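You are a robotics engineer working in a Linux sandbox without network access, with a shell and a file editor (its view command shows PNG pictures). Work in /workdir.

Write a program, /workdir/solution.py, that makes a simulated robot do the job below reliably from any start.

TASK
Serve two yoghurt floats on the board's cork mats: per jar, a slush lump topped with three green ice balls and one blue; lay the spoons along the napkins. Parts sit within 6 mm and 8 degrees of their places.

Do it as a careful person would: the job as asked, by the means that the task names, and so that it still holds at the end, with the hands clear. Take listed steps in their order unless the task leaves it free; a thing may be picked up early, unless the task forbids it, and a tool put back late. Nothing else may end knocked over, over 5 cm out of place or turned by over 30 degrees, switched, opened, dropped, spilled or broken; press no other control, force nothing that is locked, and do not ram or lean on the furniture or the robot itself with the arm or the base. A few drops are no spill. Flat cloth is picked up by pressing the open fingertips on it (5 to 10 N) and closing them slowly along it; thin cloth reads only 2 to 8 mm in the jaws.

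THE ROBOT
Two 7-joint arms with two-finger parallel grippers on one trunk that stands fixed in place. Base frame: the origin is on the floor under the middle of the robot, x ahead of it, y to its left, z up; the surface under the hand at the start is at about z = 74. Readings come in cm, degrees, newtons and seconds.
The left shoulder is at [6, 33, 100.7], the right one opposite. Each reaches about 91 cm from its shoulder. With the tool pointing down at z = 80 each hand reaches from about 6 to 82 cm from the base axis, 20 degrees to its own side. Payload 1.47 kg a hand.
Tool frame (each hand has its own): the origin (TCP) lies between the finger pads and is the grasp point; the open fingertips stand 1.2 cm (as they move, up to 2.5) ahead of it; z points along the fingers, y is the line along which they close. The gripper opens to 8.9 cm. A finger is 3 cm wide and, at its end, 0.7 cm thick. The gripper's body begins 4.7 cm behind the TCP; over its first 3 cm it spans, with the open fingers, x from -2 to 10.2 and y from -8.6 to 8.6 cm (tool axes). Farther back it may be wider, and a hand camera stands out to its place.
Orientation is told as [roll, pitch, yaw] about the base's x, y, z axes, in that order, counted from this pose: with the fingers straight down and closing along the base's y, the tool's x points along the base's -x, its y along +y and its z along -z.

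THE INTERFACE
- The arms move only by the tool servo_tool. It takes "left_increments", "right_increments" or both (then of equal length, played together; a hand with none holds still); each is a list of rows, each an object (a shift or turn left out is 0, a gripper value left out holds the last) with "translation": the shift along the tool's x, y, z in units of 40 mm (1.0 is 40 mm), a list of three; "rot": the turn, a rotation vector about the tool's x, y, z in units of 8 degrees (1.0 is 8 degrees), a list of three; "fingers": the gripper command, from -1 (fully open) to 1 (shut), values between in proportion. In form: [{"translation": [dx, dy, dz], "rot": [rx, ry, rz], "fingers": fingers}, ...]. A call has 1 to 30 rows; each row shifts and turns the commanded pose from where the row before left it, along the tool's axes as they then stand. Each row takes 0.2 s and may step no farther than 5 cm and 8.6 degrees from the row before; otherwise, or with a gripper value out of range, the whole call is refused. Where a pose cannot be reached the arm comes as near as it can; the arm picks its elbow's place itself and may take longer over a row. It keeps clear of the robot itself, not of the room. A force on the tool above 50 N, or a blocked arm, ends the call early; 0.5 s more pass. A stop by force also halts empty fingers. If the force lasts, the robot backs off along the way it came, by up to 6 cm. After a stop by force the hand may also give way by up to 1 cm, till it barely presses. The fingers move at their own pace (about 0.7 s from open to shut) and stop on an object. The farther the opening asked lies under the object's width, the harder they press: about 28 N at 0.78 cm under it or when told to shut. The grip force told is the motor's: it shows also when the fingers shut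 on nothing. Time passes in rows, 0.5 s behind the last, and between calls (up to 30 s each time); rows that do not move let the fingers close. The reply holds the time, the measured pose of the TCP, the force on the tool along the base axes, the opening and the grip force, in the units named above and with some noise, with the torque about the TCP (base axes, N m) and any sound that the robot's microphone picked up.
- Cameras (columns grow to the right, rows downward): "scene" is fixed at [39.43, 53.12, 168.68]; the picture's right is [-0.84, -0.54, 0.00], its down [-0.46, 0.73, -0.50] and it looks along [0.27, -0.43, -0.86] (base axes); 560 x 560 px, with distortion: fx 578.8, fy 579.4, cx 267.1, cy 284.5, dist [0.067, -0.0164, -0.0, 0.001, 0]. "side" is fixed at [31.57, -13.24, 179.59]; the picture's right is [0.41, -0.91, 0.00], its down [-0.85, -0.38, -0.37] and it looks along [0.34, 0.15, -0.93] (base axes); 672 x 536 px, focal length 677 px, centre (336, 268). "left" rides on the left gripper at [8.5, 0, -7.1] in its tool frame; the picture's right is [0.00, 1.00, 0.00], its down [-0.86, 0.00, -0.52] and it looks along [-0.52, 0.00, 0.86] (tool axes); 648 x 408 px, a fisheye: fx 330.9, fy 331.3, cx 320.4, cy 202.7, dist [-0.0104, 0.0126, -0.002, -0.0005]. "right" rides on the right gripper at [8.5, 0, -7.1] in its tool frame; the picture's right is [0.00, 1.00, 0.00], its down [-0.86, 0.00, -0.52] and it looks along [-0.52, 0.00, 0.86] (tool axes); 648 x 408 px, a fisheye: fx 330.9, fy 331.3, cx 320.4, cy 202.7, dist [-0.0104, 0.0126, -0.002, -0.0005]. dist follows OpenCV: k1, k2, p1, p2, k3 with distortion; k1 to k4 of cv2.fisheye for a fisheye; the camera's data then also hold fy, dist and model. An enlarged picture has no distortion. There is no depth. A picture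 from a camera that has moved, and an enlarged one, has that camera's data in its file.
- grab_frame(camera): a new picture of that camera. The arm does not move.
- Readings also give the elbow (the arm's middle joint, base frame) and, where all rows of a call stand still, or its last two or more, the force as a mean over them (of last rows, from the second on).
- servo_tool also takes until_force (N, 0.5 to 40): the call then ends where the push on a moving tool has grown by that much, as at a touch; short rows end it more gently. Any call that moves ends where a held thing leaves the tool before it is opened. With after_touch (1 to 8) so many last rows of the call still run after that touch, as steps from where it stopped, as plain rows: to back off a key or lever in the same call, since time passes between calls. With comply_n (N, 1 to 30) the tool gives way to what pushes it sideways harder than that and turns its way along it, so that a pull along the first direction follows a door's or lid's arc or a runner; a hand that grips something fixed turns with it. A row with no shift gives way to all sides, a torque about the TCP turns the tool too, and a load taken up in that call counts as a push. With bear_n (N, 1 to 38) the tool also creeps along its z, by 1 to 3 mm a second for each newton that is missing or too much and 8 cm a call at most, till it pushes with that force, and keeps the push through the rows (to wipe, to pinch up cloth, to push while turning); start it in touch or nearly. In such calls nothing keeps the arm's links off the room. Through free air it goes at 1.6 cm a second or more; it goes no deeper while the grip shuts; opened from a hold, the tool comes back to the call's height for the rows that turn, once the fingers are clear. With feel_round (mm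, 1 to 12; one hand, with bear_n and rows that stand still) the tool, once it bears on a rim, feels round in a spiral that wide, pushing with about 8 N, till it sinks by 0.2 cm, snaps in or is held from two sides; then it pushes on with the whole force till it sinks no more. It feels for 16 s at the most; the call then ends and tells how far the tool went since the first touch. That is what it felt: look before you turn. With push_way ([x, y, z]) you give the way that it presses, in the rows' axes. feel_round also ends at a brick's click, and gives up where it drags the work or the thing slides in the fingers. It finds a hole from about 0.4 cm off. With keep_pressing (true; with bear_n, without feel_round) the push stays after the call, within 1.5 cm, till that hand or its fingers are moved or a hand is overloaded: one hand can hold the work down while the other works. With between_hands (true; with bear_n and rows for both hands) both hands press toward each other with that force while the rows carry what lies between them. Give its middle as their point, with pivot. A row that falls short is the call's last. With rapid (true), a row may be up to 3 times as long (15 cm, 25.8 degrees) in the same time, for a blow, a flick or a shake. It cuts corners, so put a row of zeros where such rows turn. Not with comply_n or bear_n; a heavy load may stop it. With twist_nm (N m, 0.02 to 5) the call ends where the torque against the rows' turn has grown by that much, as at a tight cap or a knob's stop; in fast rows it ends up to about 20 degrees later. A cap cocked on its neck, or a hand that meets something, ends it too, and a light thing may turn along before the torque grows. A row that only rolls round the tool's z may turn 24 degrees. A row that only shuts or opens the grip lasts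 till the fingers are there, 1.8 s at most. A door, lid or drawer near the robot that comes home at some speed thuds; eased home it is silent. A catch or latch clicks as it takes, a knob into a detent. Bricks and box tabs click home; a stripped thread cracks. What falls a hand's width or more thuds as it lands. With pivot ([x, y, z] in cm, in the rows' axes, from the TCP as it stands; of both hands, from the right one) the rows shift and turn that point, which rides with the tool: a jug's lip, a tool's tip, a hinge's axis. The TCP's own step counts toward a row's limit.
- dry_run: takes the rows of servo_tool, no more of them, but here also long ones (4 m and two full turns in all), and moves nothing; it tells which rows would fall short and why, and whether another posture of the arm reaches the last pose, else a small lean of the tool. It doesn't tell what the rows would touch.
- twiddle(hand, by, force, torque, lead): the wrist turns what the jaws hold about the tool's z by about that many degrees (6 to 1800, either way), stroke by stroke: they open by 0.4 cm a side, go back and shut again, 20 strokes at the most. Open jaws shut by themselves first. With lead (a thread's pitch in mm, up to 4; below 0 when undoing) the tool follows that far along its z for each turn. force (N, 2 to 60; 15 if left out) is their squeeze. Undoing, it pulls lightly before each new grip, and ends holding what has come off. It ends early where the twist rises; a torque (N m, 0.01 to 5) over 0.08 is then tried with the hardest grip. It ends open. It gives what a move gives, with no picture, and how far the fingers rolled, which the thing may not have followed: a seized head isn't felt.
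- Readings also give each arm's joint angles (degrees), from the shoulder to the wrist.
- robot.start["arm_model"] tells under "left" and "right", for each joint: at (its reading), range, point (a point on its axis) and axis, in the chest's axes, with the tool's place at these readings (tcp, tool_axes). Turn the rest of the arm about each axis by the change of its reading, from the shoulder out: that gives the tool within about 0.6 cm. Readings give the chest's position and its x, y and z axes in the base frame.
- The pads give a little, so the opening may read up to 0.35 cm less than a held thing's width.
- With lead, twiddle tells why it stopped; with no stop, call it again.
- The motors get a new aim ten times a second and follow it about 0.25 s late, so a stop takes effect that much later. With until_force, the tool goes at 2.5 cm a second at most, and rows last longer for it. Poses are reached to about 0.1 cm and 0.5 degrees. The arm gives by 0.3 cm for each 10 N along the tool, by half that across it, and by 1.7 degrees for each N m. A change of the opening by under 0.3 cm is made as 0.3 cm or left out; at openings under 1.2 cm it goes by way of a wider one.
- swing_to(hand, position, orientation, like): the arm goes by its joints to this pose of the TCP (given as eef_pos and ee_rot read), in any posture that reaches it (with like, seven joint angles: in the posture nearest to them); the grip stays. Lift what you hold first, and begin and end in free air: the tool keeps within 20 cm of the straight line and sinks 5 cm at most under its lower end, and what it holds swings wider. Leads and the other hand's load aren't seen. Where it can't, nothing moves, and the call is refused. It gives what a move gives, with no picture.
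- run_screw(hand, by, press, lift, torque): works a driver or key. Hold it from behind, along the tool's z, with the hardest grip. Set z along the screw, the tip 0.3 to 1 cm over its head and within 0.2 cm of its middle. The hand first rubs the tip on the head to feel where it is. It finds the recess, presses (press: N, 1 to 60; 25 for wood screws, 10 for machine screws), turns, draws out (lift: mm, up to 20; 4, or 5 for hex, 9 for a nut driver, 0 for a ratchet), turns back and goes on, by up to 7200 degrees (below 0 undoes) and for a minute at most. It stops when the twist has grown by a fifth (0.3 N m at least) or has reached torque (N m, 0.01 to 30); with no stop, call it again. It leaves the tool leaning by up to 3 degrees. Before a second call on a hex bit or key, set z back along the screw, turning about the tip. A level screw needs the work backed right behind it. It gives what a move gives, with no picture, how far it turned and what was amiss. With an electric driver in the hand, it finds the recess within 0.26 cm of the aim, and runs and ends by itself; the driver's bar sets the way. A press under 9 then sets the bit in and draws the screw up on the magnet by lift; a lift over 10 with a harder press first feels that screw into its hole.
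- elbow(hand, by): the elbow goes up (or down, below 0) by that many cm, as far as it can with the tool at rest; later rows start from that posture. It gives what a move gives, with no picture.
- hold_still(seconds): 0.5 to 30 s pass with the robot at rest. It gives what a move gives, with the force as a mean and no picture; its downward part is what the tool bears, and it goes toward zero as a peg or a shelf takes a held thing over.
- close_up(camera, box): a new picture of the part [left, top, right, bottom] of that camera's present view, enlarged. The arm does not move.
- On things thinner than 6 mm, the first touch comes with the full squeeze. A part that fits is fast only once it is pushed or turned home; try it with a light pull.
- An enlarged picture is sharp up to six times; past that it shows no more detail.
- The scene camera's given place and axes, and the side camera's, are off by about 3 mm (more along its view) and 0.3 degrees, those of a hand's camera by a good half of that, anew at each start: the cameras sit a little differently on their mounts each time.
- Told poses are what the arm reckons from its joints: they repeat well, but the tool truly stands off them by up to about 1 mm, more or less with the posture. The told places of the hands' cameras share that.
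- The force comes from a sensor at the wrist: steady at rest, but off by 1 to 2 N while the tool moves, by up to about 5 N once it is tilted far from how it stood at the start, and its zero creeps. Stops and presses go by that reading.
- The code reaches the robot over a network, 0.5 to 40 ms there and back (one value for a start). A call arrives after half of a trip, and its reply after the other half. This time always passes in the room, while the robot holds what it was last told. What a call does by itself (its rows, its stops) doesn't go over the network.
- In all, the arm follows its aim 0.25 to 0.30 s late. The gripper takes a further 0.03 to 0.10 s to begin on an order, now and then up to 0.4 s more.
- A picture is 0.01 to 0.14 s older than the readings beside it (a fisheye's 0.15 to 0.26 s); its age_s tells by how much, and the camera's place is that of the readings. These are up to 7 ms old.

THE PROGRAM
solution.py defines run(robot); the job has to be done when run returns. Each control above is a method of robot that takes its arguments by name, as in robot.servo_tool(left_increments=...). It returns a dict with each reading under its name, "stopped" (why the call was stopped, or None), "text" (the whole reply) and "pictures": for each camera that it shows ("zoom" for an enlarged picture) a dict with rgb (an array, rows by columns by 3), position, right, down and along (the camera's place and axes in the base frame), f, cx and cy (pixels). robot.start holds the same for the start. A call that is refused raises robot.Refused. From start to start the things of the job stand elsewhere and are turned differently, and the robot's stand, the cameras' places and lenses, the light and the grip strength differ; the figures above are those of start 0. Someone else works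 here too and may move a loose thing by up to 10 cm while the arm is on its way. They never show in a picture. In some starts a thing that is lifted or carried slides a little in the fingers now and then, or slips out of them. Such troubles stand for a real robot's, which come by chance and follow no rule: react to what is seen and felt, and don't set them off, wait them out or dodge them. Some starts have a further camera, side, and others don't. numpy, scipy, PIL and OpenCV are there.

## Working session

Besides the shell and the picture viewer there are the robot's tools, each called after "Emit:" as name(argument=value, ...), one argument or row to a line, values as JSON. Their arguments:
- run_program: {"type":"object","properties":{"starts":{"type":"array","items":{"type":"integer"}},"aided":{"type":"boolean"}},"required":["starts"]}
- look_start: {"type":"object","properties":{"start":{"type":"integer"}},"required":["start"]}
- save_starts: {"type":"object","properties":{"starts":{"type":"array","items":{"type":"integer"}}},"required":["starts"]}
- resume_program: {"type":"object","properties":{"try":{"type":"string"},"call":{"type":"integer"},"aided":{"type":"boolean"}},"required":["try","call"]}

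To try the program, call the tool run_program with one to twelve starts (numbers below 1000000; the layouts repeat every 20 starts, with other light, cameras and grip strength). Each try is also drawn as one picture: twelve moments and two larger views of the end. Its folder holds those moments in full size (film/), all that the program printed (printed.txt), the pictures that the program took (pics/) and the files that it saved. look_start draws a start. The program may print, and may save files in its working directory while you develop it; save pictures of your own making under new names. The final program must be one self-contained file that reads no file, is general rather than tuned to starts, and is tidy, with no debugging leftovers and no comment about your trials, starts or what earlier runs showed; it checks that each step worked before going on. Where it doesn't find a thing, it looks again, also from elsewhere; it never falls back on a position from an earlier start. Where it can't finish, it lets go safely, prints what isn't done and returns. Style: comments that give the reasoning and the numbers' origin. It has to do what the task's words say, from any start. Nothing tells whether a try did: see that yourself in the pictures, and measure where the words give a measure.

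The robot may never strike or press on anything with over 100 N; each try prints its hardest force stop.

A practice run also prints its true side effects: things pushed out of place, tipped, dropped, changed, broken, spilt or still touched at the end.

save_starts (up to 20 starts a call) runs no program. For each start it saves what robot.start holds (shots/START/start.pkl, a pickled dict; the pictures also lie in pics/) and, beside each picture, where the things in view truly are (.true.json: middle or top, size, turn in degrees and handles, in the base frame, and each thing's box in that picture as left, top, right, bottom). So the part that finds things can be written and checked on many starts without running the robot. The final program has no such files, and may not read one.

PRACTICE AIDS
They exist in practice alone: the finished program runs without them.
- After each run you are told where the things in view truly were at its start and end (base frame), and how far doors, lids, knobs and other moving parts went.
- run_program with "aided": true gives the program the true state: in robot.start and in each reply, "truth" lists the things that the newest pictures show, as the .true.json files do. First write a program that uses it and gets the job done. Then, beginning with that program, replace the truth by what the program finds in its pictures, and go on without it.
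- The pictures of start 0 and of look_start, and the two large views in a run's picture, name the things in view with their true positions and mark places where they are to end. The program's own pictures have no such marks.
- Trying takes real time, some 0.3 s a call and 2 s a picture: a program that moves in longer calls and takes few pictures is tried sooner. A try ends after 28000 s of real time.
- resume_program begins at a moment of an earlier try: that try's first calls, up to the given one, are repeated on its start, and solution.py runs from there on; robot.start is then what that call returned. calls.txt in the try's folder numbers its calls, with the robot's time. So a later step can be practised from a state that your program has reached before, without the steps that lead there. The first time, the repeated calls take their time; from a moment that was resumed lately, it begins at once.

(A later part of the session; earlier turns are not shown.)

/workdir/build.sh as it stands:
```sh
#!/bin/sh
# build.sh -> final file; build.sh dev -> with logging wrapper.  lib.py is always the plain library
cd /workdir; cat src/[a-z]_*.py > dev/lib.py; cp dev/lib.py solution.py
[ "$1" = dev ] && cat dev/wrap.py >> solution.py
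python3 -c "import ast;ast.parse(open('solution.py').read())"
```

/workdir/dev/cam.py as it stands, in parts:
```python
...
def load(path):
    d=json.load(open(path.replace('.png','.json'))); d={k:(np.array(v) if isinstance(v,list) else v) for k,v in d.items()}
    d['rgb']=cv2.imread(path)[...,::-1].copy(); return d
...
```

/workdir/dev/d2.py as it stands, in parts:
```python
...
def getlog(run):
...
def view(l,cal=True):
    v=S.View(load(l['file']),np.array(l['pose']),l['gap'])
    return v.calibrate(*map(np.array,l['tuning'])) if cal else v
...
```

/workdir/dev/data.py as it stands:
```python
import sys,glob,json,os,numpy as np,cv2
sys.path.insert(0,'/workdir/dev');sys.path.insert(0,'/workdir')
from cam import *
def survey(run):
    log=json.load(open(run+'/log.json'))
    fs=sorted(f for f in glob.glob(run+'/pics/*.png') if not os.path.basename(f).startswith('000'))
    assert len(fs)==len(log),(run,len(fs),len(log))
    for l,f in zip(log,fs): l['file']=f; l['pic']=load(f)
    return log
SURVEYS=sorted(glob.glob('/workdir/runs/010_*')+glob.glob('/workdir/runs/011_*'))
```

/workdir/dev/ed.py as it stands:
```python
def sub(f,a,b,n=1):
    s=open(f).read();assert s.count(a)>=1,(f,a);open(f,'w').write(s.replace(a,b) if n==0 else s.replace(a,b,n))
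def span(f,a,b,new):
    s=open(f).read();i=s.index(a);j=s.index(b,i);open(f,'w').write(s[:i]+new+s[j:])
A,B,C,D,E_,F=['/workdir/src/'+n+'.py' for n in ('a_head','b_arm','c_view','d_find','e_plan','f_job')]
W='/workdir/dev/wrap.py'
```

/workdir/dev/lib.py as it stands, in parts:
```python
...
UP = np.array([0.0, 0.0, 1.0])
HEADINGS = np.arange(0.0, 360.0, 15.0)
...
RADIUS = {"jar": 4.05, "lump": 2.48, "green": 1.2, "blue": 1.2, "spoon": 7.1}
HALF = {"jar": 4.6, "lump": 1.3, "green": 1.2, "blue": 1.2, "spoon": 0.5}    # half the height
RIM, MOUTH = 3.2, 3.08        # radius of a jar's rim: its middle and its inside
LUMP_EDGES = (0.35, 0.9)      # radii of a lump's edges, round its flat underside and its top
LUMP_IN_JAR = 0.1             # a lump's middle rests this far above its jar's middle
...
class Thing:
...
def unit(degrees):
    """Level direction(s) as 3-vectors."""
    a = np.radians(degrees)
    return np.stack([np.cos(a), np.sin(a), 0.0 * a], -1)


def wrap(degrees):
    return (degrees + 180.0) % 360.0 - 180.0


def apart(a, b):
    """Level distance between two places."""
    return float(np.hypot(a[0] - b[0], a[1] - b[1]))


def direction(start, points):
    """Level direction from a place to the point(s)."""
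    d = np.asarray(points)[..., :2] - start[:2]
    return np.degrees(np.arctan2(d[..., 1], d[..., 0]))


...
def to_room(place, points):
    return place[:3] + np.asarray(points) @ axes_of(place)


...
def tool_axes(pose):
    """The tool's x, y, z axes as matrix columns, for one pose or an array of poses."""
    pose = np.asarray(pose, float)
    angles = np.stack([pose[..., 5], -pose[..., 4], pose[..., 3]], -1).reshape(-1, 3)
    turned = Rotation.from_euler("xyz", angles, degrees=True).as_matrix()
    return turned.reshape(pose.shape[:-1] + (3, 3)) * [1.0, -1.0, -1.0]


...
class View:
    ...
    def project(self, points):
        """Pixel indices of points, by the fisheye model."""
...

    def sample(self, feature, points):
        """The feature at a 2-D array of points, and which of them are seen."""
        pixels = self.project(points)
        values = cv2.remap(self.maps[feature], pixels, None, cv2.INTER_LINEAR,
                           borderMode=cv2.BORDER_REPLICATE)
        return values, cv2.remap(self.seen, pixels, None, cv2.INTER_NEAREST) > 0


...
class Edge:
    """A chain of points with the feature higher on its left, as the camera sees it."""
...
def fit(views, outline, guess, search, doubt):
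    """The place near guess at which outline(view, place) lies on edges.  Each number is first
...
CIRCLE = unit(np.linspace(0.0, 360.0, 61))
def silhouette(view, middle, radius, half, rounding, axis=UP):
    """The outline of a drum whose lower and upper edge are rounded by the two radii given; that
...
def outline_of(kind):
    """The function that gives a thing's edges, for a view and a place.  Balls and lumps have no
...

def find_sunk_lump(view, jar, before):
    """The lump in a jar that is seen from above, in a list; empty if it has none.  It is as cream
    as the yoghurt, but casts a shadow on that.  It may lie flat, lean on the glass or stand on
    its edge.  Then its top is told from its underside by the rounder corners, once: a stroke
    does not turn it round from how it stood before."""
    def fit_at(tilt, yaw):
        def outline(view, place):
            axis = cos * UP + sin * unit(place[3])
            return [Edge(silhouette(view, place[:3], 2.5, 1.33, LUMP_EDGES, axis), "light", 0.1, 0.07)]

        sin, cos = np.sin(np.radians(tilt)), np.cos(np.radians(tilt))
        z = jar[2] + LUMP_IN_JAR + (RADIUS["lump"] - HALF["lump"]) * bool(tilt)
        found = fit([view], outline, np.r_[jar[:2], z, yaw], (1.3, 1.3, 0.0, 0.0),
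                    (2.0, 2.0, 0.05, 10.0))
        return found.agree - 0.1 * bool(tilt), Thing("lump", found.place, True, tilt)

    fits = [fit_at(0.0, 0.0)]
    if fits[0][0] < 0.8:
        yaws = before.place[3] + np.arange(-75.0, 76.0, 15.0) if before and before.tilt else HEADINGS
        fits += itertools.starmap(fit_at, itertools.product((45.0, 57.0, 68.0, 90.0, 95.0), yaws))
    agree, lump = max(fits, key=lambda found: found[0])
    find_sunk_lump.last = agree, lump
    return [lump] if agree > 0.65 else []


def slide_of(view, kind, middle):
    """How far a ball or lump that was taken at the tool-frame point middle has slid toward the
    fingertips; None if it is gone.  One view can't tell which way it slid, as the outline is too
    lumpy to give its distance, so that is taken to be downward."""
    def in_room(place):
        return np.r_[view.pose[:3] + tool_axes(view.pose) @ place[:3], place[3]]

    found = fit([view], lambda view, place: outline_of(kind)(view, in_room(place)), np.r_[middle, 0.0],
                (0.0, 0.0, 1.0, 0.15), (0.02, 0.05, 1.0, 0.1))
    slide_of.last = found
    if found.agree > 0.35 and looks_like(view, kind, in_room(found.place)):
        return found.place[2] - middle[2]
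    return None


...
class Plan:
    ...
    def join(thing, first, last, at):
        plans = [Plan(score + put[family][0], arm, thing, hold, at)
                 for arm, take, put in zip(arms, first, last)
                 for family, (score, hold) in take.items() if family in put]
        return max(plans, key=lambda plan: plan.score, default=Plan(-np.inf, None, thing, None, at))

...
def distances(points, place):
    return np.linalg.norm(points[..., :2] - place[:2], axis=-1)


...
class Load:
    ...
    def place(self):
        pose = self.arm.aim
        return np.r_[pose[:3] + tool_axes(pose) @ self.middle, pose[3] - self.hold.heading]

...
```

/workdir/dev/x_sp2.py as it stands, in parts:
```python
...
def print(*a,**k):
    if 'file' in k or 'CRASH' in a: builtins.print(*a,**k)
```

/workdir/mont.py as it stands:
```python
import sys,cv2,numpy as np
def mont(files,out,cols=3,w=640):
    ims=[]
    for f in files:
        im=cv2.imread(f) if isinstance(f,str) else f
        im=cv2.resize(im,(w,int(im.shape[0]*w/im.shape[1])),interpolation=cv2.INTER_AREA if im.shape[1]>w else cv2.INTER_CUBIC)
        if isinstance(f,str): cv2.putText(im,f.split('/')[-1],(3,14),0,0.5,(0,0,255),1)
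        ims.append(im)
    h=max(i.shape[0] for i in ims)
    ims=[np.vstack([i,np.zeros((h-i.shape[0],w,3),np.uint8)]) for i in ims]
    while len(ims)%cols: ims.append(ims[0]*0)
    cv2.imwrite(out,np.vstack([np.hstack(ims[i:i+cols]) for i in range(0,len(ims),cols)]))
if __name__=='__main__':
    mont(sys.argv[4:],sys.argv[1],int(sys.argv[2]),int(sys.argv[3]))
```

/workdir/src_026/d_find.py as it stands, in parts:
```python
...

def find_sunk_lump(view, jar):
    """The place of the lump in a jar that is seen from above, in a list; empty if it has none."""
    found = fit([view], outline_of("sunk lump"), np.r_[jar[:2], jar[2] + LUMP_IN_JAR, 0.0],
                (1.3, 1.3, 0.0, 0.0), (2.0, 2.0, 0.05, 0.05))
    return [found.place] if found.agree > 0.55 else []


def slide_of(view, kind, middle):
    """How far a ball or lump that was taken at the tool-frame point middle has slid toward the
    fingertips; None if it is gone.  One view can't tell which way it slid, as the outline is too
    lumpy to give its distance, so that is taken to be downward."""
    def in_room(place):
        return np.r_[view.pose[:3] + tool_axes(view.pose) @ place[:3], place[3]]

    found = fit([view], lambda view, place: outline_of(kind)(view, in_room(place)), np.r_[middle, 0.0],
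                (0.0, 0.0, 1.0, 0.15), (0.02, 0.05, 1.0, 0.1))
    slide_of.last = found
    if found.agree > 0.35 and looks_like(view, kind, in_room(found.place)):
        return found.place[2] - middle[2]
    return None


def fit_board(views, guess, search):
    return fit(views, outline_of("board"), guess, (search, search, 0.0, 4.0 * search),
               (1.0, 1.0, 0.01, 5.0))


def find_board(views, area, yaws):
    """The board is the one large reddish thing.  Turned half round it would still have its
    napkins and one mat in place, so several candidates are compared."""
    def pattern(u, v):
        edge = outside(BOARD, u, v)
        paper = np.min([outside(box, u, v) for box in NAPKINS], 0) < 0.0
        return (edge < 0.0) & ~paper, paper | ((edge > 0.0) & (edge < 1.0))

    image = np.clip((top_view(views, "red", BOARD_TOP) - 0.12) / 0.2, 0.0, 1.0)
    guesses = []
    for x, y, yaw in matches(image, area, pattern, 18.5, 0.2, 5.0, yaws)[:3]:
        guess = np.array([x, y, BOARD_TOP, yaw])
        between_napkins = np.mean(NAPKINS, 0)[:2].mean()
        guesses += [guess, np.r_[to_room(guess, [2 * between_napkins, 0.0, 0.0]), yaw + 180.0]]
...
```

```bash
cd /workdir/dev; cat > l6.py <<'E'
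from d2 import *
import pickle
# run, first picture, true direction of the top
cases=[('037_start106',27,269),('037_start169',22,37),('037_start169',33,273),('044_start169',27,240),('044_start526',33,229),('044_start568',27,238),('044_start484',27,88),('044_start611',36,219),('046_start910',22,230),('046_start937',27,312),('035_start169',12,232),('029_start169',12,232),('028_start169',12,232)]
out=[]
for run,k,top in cases:
    log=getlog(run);j0=None
    for i in range(k-1,len(log)):
        l=log[i]
        if 'look_into' not in l['by']: continue
        v=view(l);js=[t for t in l['truth'] if 'jar' in t['name']];j=np.array(min(js,key=lambda t:S.apart(t['centre'],v.eye))['centre'])
        if j0 is None: j0=j
        if S.apart(j,j0)>3: continue
        t=min([t for t in l['truth'] if 'lump' in t['name']],key=lambda t:S.apart(t['centre'],j))
        if not 80<t['tilt']<100: break
        rim=S.fit([v],S.outline_of('jar'),np.r_[j,0],(1,1,0,0),(2,2,.02,.04)).place
        out.append((run,i+1,top,t['tilt'],np.r_[rim[:2],j[2],0],np.array(t['centre'])-j,l))
pickle.dump(out,open('/tmp/edge.pkl','wb'));print(len(out))
E
python3 l6.py; cat > l7.py <<'E'
from d2 import *
import pickle
from scipy import ndimage
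from multiprocessing import Pool
def one(a):
    run,k,top,tilt,jar,off,l=a;v=view(l)
    S.find_sunk_lump(v,jar,None);ag,L=S.find_sunk_lump.last
    return ag,L.place,L.tilt
if __name__=='__main__':
    D=pickle.load(open('/tmp/edge.pkl','rb'))
    R=Pool(4).map(one,D);pickle.dump(R,open('/tmp/edge2.pkl','wb'))
    for a,r in zip(D,R): print(a[0][:3],a[0][9:],a[1],'T',a[3],'| %.2f dyaw %4.0f T%d'%(r[0],S.wrap(r[1][3]-a[2]),r[2]),r[1][:2]-a[4][:2]-a[5][:2])
E
time python3 l7.py; nproc
```

```text
66
037 106 27 T 96 | 0.87 dyaw   -0 T90 [-0.01 -0.08]
037 106 28 T 96 | 0.90 dyaw   -0 T90 [ 0.01 -0.13]
037 169 22 T 96 | 0.67 dyaw  180 T95 [0.1  0.07]
037 169 23 T 96 | 0.78 dyaw -176 T90 [ 0.02 -0.07]
037 169 24 T 96 | 0.90 dyaw    3 T90 [0.1  0.03]
037 169 33 T 90 | 0.83 dyaw    0 T90 [ 0.06 -0.12]
037 169 34 T 84 | 0.80 dyaw    4 T90 [ 0.05 -0.08]
037 169 35 T 84 | 0.85 dyaw    9 T90 [ 0.05 -0.1 ]
037 169 36 T 84 | 0.80 dyaw -163 T90 [-0.04  0.12]
044 169 27 T 84 | 0.57 dyaw   -1 T90 [0.01 0.02]
044 169 28 T 84 | 0.75 dyaw   -2 T90 [-0.02 -0.02]
044 169 29 T 84 | 0.67 dyaw   -2 T68 [0.07 0.15]
044 169 30 T 84 | 0.88 dyaw   -1 T90 [ 0.01 -0.  ]
044 169 31 T 84 | 0.90 dyaw   -2 T90 [-0.04 -0.07]
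044 169 32 T 84 | 0.87 dyaw  178 T90 [0.09 0.11]
044 169 33 T 84 | 0.88 dyaw   -2 T90 [-0.02  0.01]
044 526 33 T 90 | 0.83 dyaw -179 T90 [0.14 0.03]
044 526 34 T 90 | 0.68 dyaw  180 T95 [-0.02 -0.13]
044 526 35 T 90 | 0.83 dyaw -178 T90 [ 0.07 -0.01]
044 526 36 T 90 | 0.85 dyaw   -2 T90 [-0.01 -0.1 ]
044 526 37 T 90 | 0.88 dyaw   -3 T90 [-0.02 -0.08]
044 526 38 T 90 | 0.87 dyaw   -3 T90 [-0.05 -0.04]
044 526 39 T 90 | 0.88 dyaw  174 T90 [-0.02  0.  ]
044 526 40 T 90 | 0.90 dyaw  177 T90 [ 0.02 -0.02]
044 526 41 T 90 | 0.83 dyaw  177 T90 [ 0.01 -0.05]
044 526 42 T 90 | 0.88 dyaw  173 T90 [ 0.07 -0.07]
044 526 43 T 90 | 0.88 dyaw  174 T90 [ 0.07 -0.06]
044 526 44 T 90 | 0.88 dyaw   -6 T90 [ 0.   -0.13]
044 526 45 T 90 | 0.90 dyaw  173 T90 [ 0.02 -0.01]
044 526 46 T 90 | 0.78 dyaw  174 T90 [0.09 0.04]
044 526 47 T 90 | 0.87 dyaw   -6 T90 [ 0.03 -0.03]
044 568 27 T 84 | 0.80 dyaw    0 T90 [-0.03 -0.08]
044 568 28 T 84 | 0.87 dyaw -179 T95 [0.05 0.05]
044 484 27 T 96 | 0.82 dyaw    1 T90 [-0.04  0.15]
044 484 28 T 96 | 0.87 dyaw    2 T95 [-0.09  0.11]
044 484 29 T 96 | 0.87 dyaw    3 T95 [-0.01  0.1 ]
044 484 30 T 96 | 0.85 dyaw    5 T90 [-0.02  0.25]
044 484 31 T 96 | 0.88 dyaw    6 T90 [-0.01  0.16]
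044 484 32 T 96 | 0.87 dyaw   10 T90 [-0.01  0.12]
044 484 33 T 96 | 0.85 dyaw    7 T95 [0.04 0.04]
044 484 34 T 96 | 0.83 dyaw   12 T90 [-0.03  0.14]
044 484 35 T 96 | 0.90 dyaw    7 T90 [-0.02  0.16]
044 484 36 T 96 | 0.90 dyaw    5 T90 [0.07 0.18]
044 484 37 T 96 | 0.90 dyaw    1 T90 [0.04 0.13]
044 484 38 T 96 | 0.82 dyaw    1 T90 [0.01 0.24]
044 611 36 T 90 | 0.82 dyaw  180 T90 [-0.02  0.02]
046 910 22 T 96 | 0.87 dyaw    0 T90 [-0.02 -0.08]
046 910 23 T 96 | 0.90 dyaw   -1 T90 [-0.1  -0.17]
046 937 27 T 96 | 0.90 dyaw    0 T90 [ 0.18 -0.13]
046 937 28 T 96 | 0.83 dyaw   -2 T95 [ 0.11 -0.11]
035 169 12 T 94 | 0.83 dyaw   -0 T90 [-0.01 -0.1 ]
035 169 13 T 96 | 0.82 dyaw   -0 T90 [-0.16 -0.15]
035 169 14 T 96 | 0.83 dyaw    1 T90 [-0.09 -0.2 ]
035 169 15 T 96 | 0.82 dyaw    5 T90 [-0.08 -0.19]
035 169 16 T 96 | 0.90 dyaw    8 T95 [ 0.05 -0.02]
035 169 17 T 96 | 0.80 dyaw   17 T90 [-0.03 -0.11]
029 169 12 T 94 | 0.83 dyaw   -1 T90 [ 0.   -0.09]
029 169 13 T 96 | 0.85 dyaw    5 T90 [-0.08 -0.12]
029 169 14 T 96 | 0.85 dyaw    9 T90 [-0.05 -0.17]
029 169 15 T 96 | 0.85 dyaw   13 T90 [-0.04 -0.11]
029 169 16 T 96 | 0.88 dyaw   17 T90 [-0.02 -0.1 ]
028 169 12 T 94 | 0.82 dyaw   -0 T90 [-0.01 -0.09]
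028 169 13 T 96 | 0.87 dyaw   29 T90 [-0.   -0.15]
028 169 14 T 96 | 0.90 dyaw   33 T95 [ 0.03 -0.07]
028 169 15 T 96 | 0.85 dyaw   26 T90 [-0.03 -0.08]
028 169 16 T 96 | 0.85 dyaw   27 T90 [ 0.02 -0.05]
2
real	0m27.545s
user	0m51.409s
sys	0m0.394s
```

```bash
cd /workdir/dev; cat > l8.py <<'E'
from d2 import *
import pickle
from scipy import ndimage
D=pickle.load(open('/tmp/edge.pkl','rb'));R=pickle.load(open('/tmp/edge2.pkl','rb'))
def edge(v,place,feat='light',sv=1.0,su=1.5,pen=0.05):
    us,vs=np.arange(0.9,1.9,0.02),np.arange(-1.8,1.81,0.1)
    P=S.to_room(place,np.stack(np.broadcast_arrays(us,vs[:,None],0.5),-1))
    g=-ndimage.gaussian_filter(np.log(v.sample(feat,P)[0]+.05),(sv,su),order=(0,1),mode='nearest')
    g=np.abs(g) if ABS else g
    g=g/np.median(g.max(1))
    # best path
    n=len(us);C=pen*(np.arange(n)[:,None]-np.arange(n))**2;acc=g[0];back=[]
    for row in g[1:]:
        T=acc[None]-C;back.append(T.argmax(1));acc=T.max(1)+row
    k=[acc.argmax()]
    for b in back[::-1]: k.append(b[k[-1]])
    u=us[k[::-1]]
    return vs,u
import matplotlib
E
python3 -c "import matplotlib" 2>&1; sed -i '$d' l8.py; cat >> l8.py <<'E'
ABS=False
tiles=[];last=None
for a,r in zip(D,R):
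    run,k,top,tilt,jar,off,l=a;v=view(l);p=r[1].copy()
    if abs(S.wrap(p[3]-top))>90:p[3]+=180
    res=[]
    g=np.linspace(-2,2,140);w=np.linspace(2.8,-2.8,196);P=S.to_room(p,np.stack(np.broadcast_arrays(g,w[:,None],0.5),-1))
    im=cv2.remap(np.asarray(v.picture['rgb'])[...,::-1].copy(),v.project(P),None,cv2.INTER_CUBIC)
    for e in (0,180):
        vs,u=edge(v,p+[0,0,0,e],pen=.02);q=np.polyfit(vs,u,2);res.append(((u-np.polyval(q,vs)).std(),-q[0]))
        s=1 if e==0 else -1
        for x,y in zip(u*s,vs*s): im[int((2.8-y)*35),int((x+2)*35)]=(0,0,255)
    cv2.putText(im,'%.0f %.0f'%(res[1][0]*1e3,res[0][0]*1e3),(3,12),0,.45,(255,0,0) if res[0][0]>res[1][0] else (0,0,255),1)
    cv2.putText(im,'%.0f %.0f'%(res[1][1]*1e3,res[0][1]*1e3),(3,192),0,.45,(255,0,0) if res[0][1]>res[1][1] else (0,0,255),1)
    tiles.append(im)
tiles=tiles[:55]
cv2.imwrite('/tmp/a.png',np.vstack([np.hstack(tiles[i:i+11]) for i in range(0,55,11)]))
E
python3 l8.py
```

```text
Traceback (most recent call last):
  File "<string>", line 1, in <module>
    import matplotlib
ModuleNotFoundError: No module named 'matplotlib'
```

View /tmp/a.png

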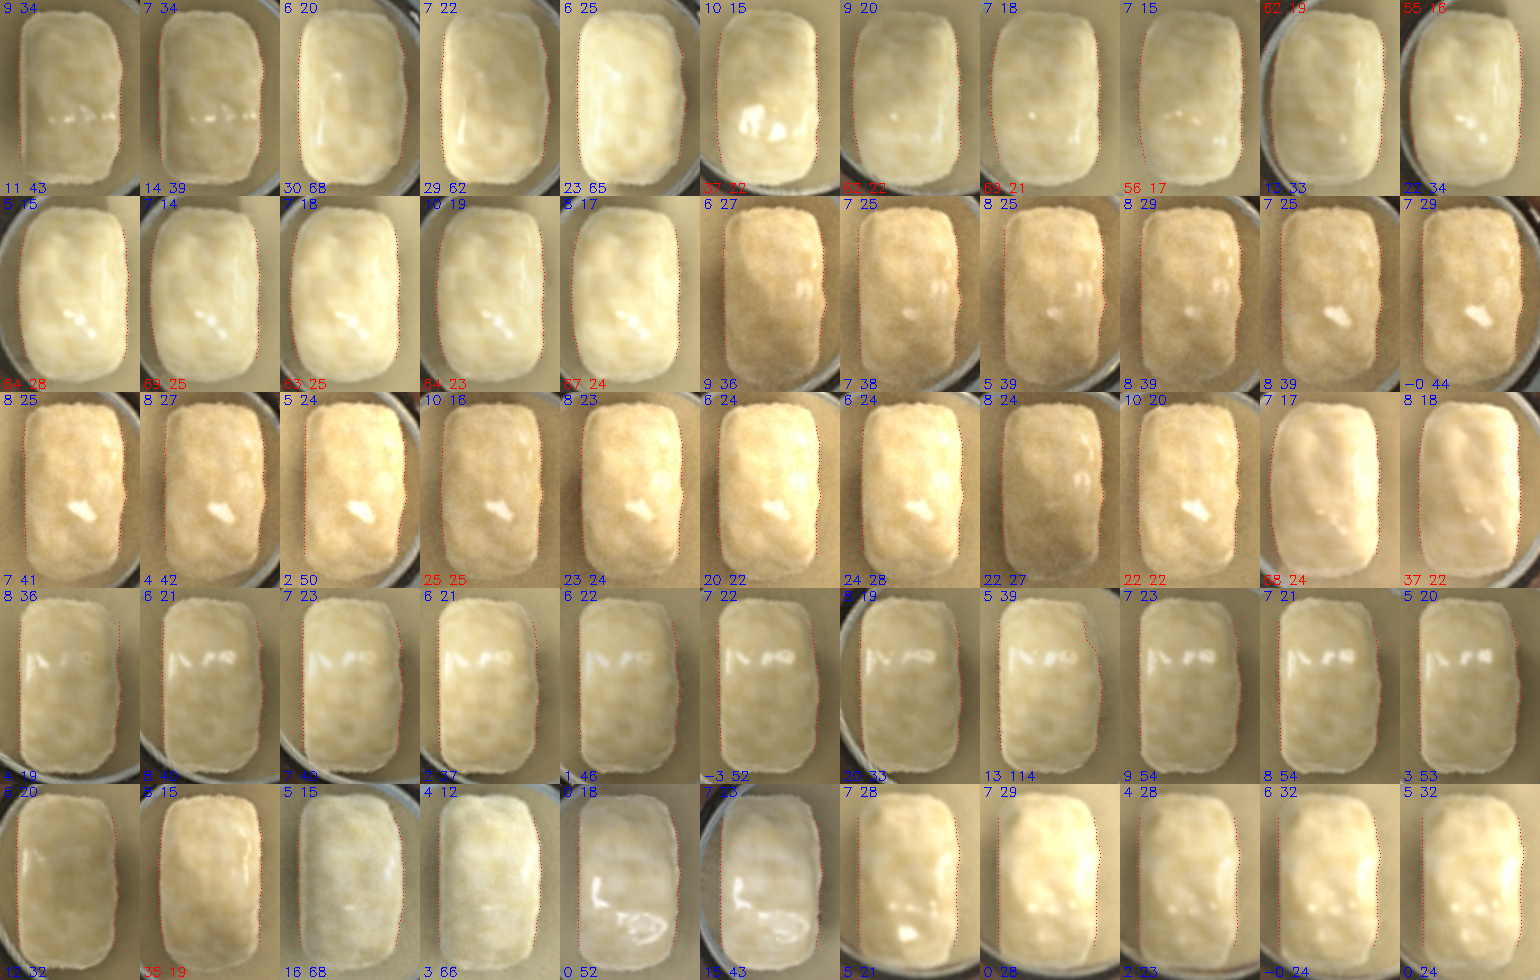

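```bash
cd /workdir/dev; cat > l9.py <<'E'
from d2 import *
import pickle,itertools
from scipy import ndimage
D=pickle.load(open('/tmp/edge.pkl','rb'));R=pickle.load(open('/tmp/edge2.pkl','rb'))
V=[view(a[-1]) for a in D]
def rough(v,jar,place,sv,su,lo,hi,vm,mode):
    us,vs=np.arange(lo,hi,0.01),np.arange(-vm,vm+.01,0.1)
    P=S.to_room(place,np.stack(np.broadcast_arrays(us,vs[:,None],0.5),-1))
    g=-ndimage.gaussian_filter(np.log(v.sample('light',P)[0]+.05),(sv,su),order=(0,1),mode='nearest')
    at=P+(v.eye-P)*(jar[2]+4.6-P[...,2:])/(v.eye[2]-P[...,2:])
    ok=S.distances(at,jar)<S.MOUTH-0.25
    k=(g*ok).argmax(1);use=ok[np.arange(len(k)),np.minimum(k+4,len(us)-1)]&(k>0)
    if use.sum()<6: return 0.
    u=us[k];e=u[use]-np.polyval(np.polyfit(vs[use],u[use],2),vs[use])
    return [e.std(),np.abs(e).mean(),np.median(abs(e))][mode]
for par in itertools.product((1.,1.5),(3.,5.),(1.05,),(1.7,1.85),(1.6,1.9),(0,1,2)):
    q=[]
    for a,r,v in zip(D,R,V):
        p=r[1].copy()
        if abs(S.wrap(p[3]-a[2]))>90:p[3]+=180
        q.append((rough(v,a[4],p,*par)+1e-4)/(rough(v,a[4],p+[0,0,0,180],*par)+1e-4))
    q=np.array(q);print(par,np.sort(q)[:5],q.argsort()[:3],np.median(q).round(1))
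E
python3 l9.py
```

```text
(1.0, 3.0, 1.05, 1.7, 1.6, 0) [0.37 1.08 1.54 1.74 1.75] [ 8 10 12] 4.9
(1.0, 3.0, 1.05, 1.7, 1.6, 1) [0.45 1.05 1.4  1.62 1.63] [ 8 10 12] 4.8
(1.0, 3.0, 1.05, 1.7, 1.6, 2) [0.76 0.91 1.33 1.48 1.49] [ 8 10 46] 4.8
(1.0, 3.0, 1.05, 1.7, 1.9, 0) [0.44 0.54 0.88 0.99 1.15] [ 9  8 10] 4.0
(1.0, 3.0, 1.05, 1.7, 1.9, 1) [0.54 0.7  0.88 0.97 1.16] [ 9  8 10] 4.2
(1.0, 3.0, 1.05, 1.7, 1.9, 2) [0.57 0.84 0.95 0.96 1.  ] [ 9  8 12] 4.7
(1.0, 3.0, 1.05, 1.85, 1.6, 0) [0.37 1.74 1.93 2.09 2.11] [ 8 46 47] 4.9
(1.0, 3.0, 1.05, 1.85, 1.6, 1) [0.45 1.62 1.96 2.04 2.31] [ 8 46  6] 5.0
(1.0, 3.0, 1.05, 1.85, 1.6, 2) [0.76 1.33 1.81 1.84 1.87] [ 8 46 32] 4.8
(1.0, 3.0, 1.05, 1.85, 1.9, 0) [0.48 0.54 1.53 1.85 1.89] [ 9  8 32] 4.0
(1.0, 3.0, 1.05, 1.85, 1.9, 1) [0.68 0.7  1.45 1.9  1.96] [ 9  8 32] 4.2
(1.0, 3.0, 1.05, 1.85, 1.9, 2) [0.84 0.91 1.47 1.68 1.95] [ 8  9 32] 4.8
(1.0, 5.0, 1.05, 1.7, 1.6, 0) [0.43 1.2  1.55 1.56 1.64] [ 8 10  6] 4.3
(1.0, 5.0, 1.05, 1.7, 1.6, 1) [0.53 1.15 1.4  1.41 1.54] [ 8 10 46] 4.4
(1.0, 5.0, 1.05, 1.7, 1.6, 2) [0.74 0.97 1.03 1.36 1.46] [ 8 10 46] 4.2
(1.0, 5.0, 1.05, 1.7, 1.9, 0) [0.47 0.61 0.86 0.98 1.13] [ 9  8 10] 3.8
(1.0, 5.0, 1.05, 1.7, 1.9, 1) [0.56 0.8  0.85 0.96 1.12] [ 9  8 10] 3.9
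(1.0, 5.0, 1.05, 1.7, 1.9, 2) [0.67 0.88 0.92 0.98 1.05] [ 9 10 12] 4.4
(1.0, 5.0, 1.05, 1.85, 1.6, 0) [0.43 1.56 1.89 2.01 2.02] [ 8 46  6] 4.3
(1.0, 5.0, 1.05, 1.85, 1.6, 1) [0.53 1.4  1.81 1.93 2.02] [ 8 46  6] 4.4
(1.0, 5.0, 1.05, 1.85, 1.6, 2) [0.74 1.03 1.43 1.51 1.92] [ 8 46  6] 4.2
(1.0, 5.0, 1.05, 1.85, 1.9, 0) [0.53 0.61 1.51 1.71 1.72] [ 9  8 32] 3.8
(1.0, 5.0, 1.05, 1.85, 1.9, 1) [0.74 0.8  1.37 1.67 1.74] [ 9  8 32] 3.9
(1.0, 5.0, 1.05, 1.85, 1.9, 2) [0.98 1.05 1.12 1.5  1.5 ] [32  8  9] 4.5
(1.5, 3.0, 1.05, 1.7, 1.6, 0) [0.34 0.95 1.59 1.65 1.7 ] [ 8 10 12] 5.0
(1.5, 3.0, 1.05, 1.7, 1.6, 1) [0.42 0.94 1.46 1.53 1.65] [ 8 10 12] 4.9
(1.5, 3.0, 1.05, 1.7, 1.6, 2) [0.67 0.96 1.25 1.37 1.46] [ 8 10  9] 4.6
(1.5, 3.0, 1.05, 1.7, 1.9, 0) [0.36 0.49 0.75 0.95 1.1 ] [ 9  8 10] 4.1
(1.5, 3.0, 1.05, 1.7, 1.9, 1) [0.46 0.65 0.75 0.91 1.09] [ 9  8 10] 4.2
(1.5, 3.0, 1.05, 1.7, 1.9, 2) [0.58 0.66 0.89 1.02 1.23] [ 9 10 12] 4.6
(1.5, 3.0, 1.05, 1.85, 1.6, 0) [0.34 1.94 2.   2.05 2.18] [ 8 46  9] 5.0
(1.5, 3.0, 1.05, 1.85, 1.6, 1) [0.42 1.82 2.08 2.1  2.13] [8 9 6] 4.9
(1.5, 3.0, 1.05, 1.85, 1.6, 2) [0.67 1.52 1.53 1.56 1.75] [8 9 6] 4.6
(1.5, 3.0, 1.05, 1.85, 1.9, 0) [0.39 0.49 1.53 1.56 1.83] [ 9  8 32] 4.1
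(1.5, 3.0, 1.05, 1.85, 1.9, 1) [0.56 0.65 1.46 1.62 2.04] [ 9  8 32] 4.2
(1.5, 3.0, 1.05, 1.85, 1.9, 2) [0.91 1.23 1.25 1.69 1.77] [ 9 32  8] 4.6
(1.5, 5.0, 1.05, 1.7, 1.6, 0) [0.36 1.07 1.63 1.66 1.75] [ 8 10  7] 4.5
(1.5, 5.0, 1.05, 1.7, 1.6, 1) [0.44 1.02 1.42 1.59 1.61] [ 8 10  7] 4.5
(1.5, 5.0, 1.05, 1.7, 1.6, 2) [0.57 0.81 1.09 1.3  1.46] [ 8 10  7] 4.9
(1.5, 5.0, 1.05, 1.7, 1.9, 0) [0.54 0.83 0.88 1.12 1.17] [ 8 10 12] 3.8
(1.5, 5.0, 1.05, 1.7, 1.9, 1) [0.72 0.83 0.85 1.08 1.13] [ 8 12 10] 4.0
(1.5, 5.0, 1.05, 1.7, 1.9, 2) [0.79 0.79 1.06 1.06 1.16] [10 12 15] 4.2
(1.5, 5.0, 1.05, 1.85, 1.6, 0) [0.36 1.82 1.93 2.03 2.14] [ 8 46 10] 4.5
(1.5, 5.0, 1.05, 1.85, 1.6, 1) [0.44 1.71 1.85 1.94 2.16] [ 8 46 10] 4.5
(1.5, 5.0, 1.05, 1.85, 1.6, 2) [0.57 1.3  1.52 1.68 1.95] [ 8 46  6] 5.2
(1.5, 5.0, 1.05, 1.85, 1.9, 0) [0.54 1.37 1.49 1.68 1.78] [ 8 32 10] 3.9
(1.5, 5.0, 1.05, 1.85, 1.9, 1) [0.72 1.3  1.69 1.76 1.78] [ 8 32 10] 4.0
(1.5, 5.0, 1.05, 1.85, 1.9, 2) [1.06 1.22 1.65 1.71 1.71] [ 8 32 14] 4.3
```

```bash
cd /workdir/dev; python3 - <<'E'
import sys;sys.path.insert(0,'.')
import os;os.chdir('/workdir')
from ed import *
sub(C,'''    def sample(self, feature, points):''','''    def narrow(self, points):
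        """Mark all else as unseen."""
        hull = cv2.convexHull(np.rint(self.project(points)).astype(np.int32))
        self.seen &= cv2.fillConvexPoly(np.zeros_like(self.seen), hull, 1)

    def sample(self, feature, points):''')
span(D,'def find_sunk_lump(','def slide_of(','''def find_sunk_lump(view, jar):
    """The lump in a jar that is seen from above, in a list; empty if it has none.  It is as cream
    as the yoghurt, but casts a shadow on that.  It may lie flat, lean on the glass or stand on
    its edge."""
    def fit_at(tilt, yaw):
        def outline(view, place):
            axis = cos * UP + sin * unit(place[3])
            return [Edge(silhouette(view, place[:3], 2.5, 1.33, LUMP_EDGES, axis), "light", 0.1, 0.07)]

        sin, cos = np.sin(np.radians(tilt)), np.cos(np.radians(tilt))
        z = jar[2] + LUMP_IN_JAR + (RADIUS["lump"] - HALF["lump"]) * min(tilt / 45.0, 1.0)
        found = fit([view], outline, np.r_[jar[:2], z, yaw], (1.3, 1.3, 0.0, 0.0),
                    (2.0, 2.0, 0.05, 10.0))
        return found.agree - 0.1 * bool(tilt), Thing("lump", found.place, True, tilt)

    view.narrow(jar[:3] + (MOUTH - 0.15) * CIRCLE + HALF["jar"] * UP)
    fits = [fit_at(0.0, 0.0)]
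    if fits[0][0] < 0.8:
        fits += itertools.starmap(fit_at, itertools.product((35.0, 45.0, 57.0, 68.0, 90.0), HEADINGS))
    agree, lump = max(fits, key=lambda found: found[0])
    find_sunk_lump.last = agree, lump
    return [lump] if agree > 0.65 else []


def roughness(view, lump, turn):
    """How far the outline of a lump on its edge strays from a smooth curve, on the side that is
    turned so far from its yaw.  Its top reads 0.012 or more, its flat underside about 0.005."""
    us, vs = np.arange(1.05, 2.1, 0.01), np.arange(-1.6, 1.61, 0.1)
    points = np.stack(np.broadcast_arrays(us, vs[:, None], 0.5), -1)
    light, seen = view.sample("light", to_room(lump + [0.0, 0.0, 0.0, turn], points))
    slope = ndimage.gaussian_filter(np.log(light + 0.05), (1.5, 3.0), order=(0, 1), mode="nearest")
    inside = ndimage.binary_erosion(seen, np.ones((1, 21)), border_value=1)
    edge = (slope * inside).argmin(1)
    use = (edge > 0) & inside[np.arange(len(vs)), np.minimum(edge + 3, len(us) - 1)]
    if use.sum() < 15:
        return 1.0
    u, v = us[edge[use]], vs[use]
    return (u - np.polyval(np.polyfit(v, u, 2), v)).std()


''')
E
cd ..; ./build.sh dev; cd dev; cat > l10.py <<'E'
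from d2 import *
import pickle
from multiprocessing import Pool
def cases():
    D=pickle.load(open('/tmp/edge.pkl','rb'));D=[d for d in D if d[0][:3] not in('028','029')]
    for run in sorted(glob.glob('/workdir/runs/037_*')+glob.glob('/workdir/runs/04[46]_*')):
        log=getlog(run);n=0
        for i,l in enumerate(log):
            if 'look_into' not in l['by']: continue
            eye=np.array(l['pose'][:3])+S.tool_axes(l['pose'])@S.CAMERA
            js=[t for t in l['truth'] if 'jar' in t['name']];j=np.array(min(js,key=lambda t:S.apart(t['centre'],eye))['centre'])
            ts=[t for t in l['truth'] if 'lump' in t['name'] and S.apart(t['centre'],j)<2.5]
            if any('ball' in t['name'] and S.apart(t['centre'],j)<3 for t in l['truth']) or not ts: continue
            t=ts[0];off=np.array(t['centre'])-j
            if 80<t['tilt']<100: continue
            if t['tilt']==0 and np.hypot(*off[:2])<.9: continue
            v=view(l);rim=S.fit([v],S.outline_of('jar'),np.r_[j,0],(1,1,0,0),(2,2,.02,.04)).place
            D.append((os.path.basename(run),i+1,S.direction(off,np.zeros(2)),t['tilt'],np.r_[rim[:2],j[2],0],off,l))
    return D
def one(a):
    run,k,top,tilt,jar,off,l=a;v=view(l)
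    S.find_sunk_lump(v,jar);ag,L=S.find_sunk_lump.last
    p=L.place.copy();fl=abs(S.wrap(p[3]-top))>90
    return '%s %s T%d | %.2f T%d dyaw%4.0f e%.2f top%3.0f und%3.0f'%(run[:3]+run[9:],k,tilt,ag,L.tilt,S.wrap(p[3]-top),np.hypot(*(p[:2]-jar[:2]-off[:2])),min(999,1e3*S.roughness(v,p,180*fl)),min(999,1e3*S.roughness(v,p,180*(1-fl))))
if __name__=='__main__':
    R=Pool(2).map(one,cases())
    for i in range(0,len(R),3): print(' ## '.join(R[i:i+3]))
E
time python3 l10.py
```

```text
Traceback (most recent call last):
  File "<stdin>", line 3, in <module>
ModuleNotFoundError: No module named 'ed'
multiprocessing.pool.RemoteTraceback: 
"""
Traceback (most recent call last):
  File "/workdir/dev/l10.py", line 22, in one
    S.find_sunk_lump(v,jar);ag,L=S.find_sunk_lump.last
    ~~~~~~~~~~~~~~~~^^^^^^^
TypeError: find_sunk_lump() missing 1 required positional argument: 'before'
"""

The above exception was the direct cause of the following exception:

Traceback (most recent call last):
  File "/workdir/dev/l10.py", line 26, in <module>
    R=Pool(2).map(one,cases())
TypeError: find_sunk_lump() missing 1 required positional argument: 'before'

real	0m3.701s
user	0m3.817s
sys	0m0.180s
```

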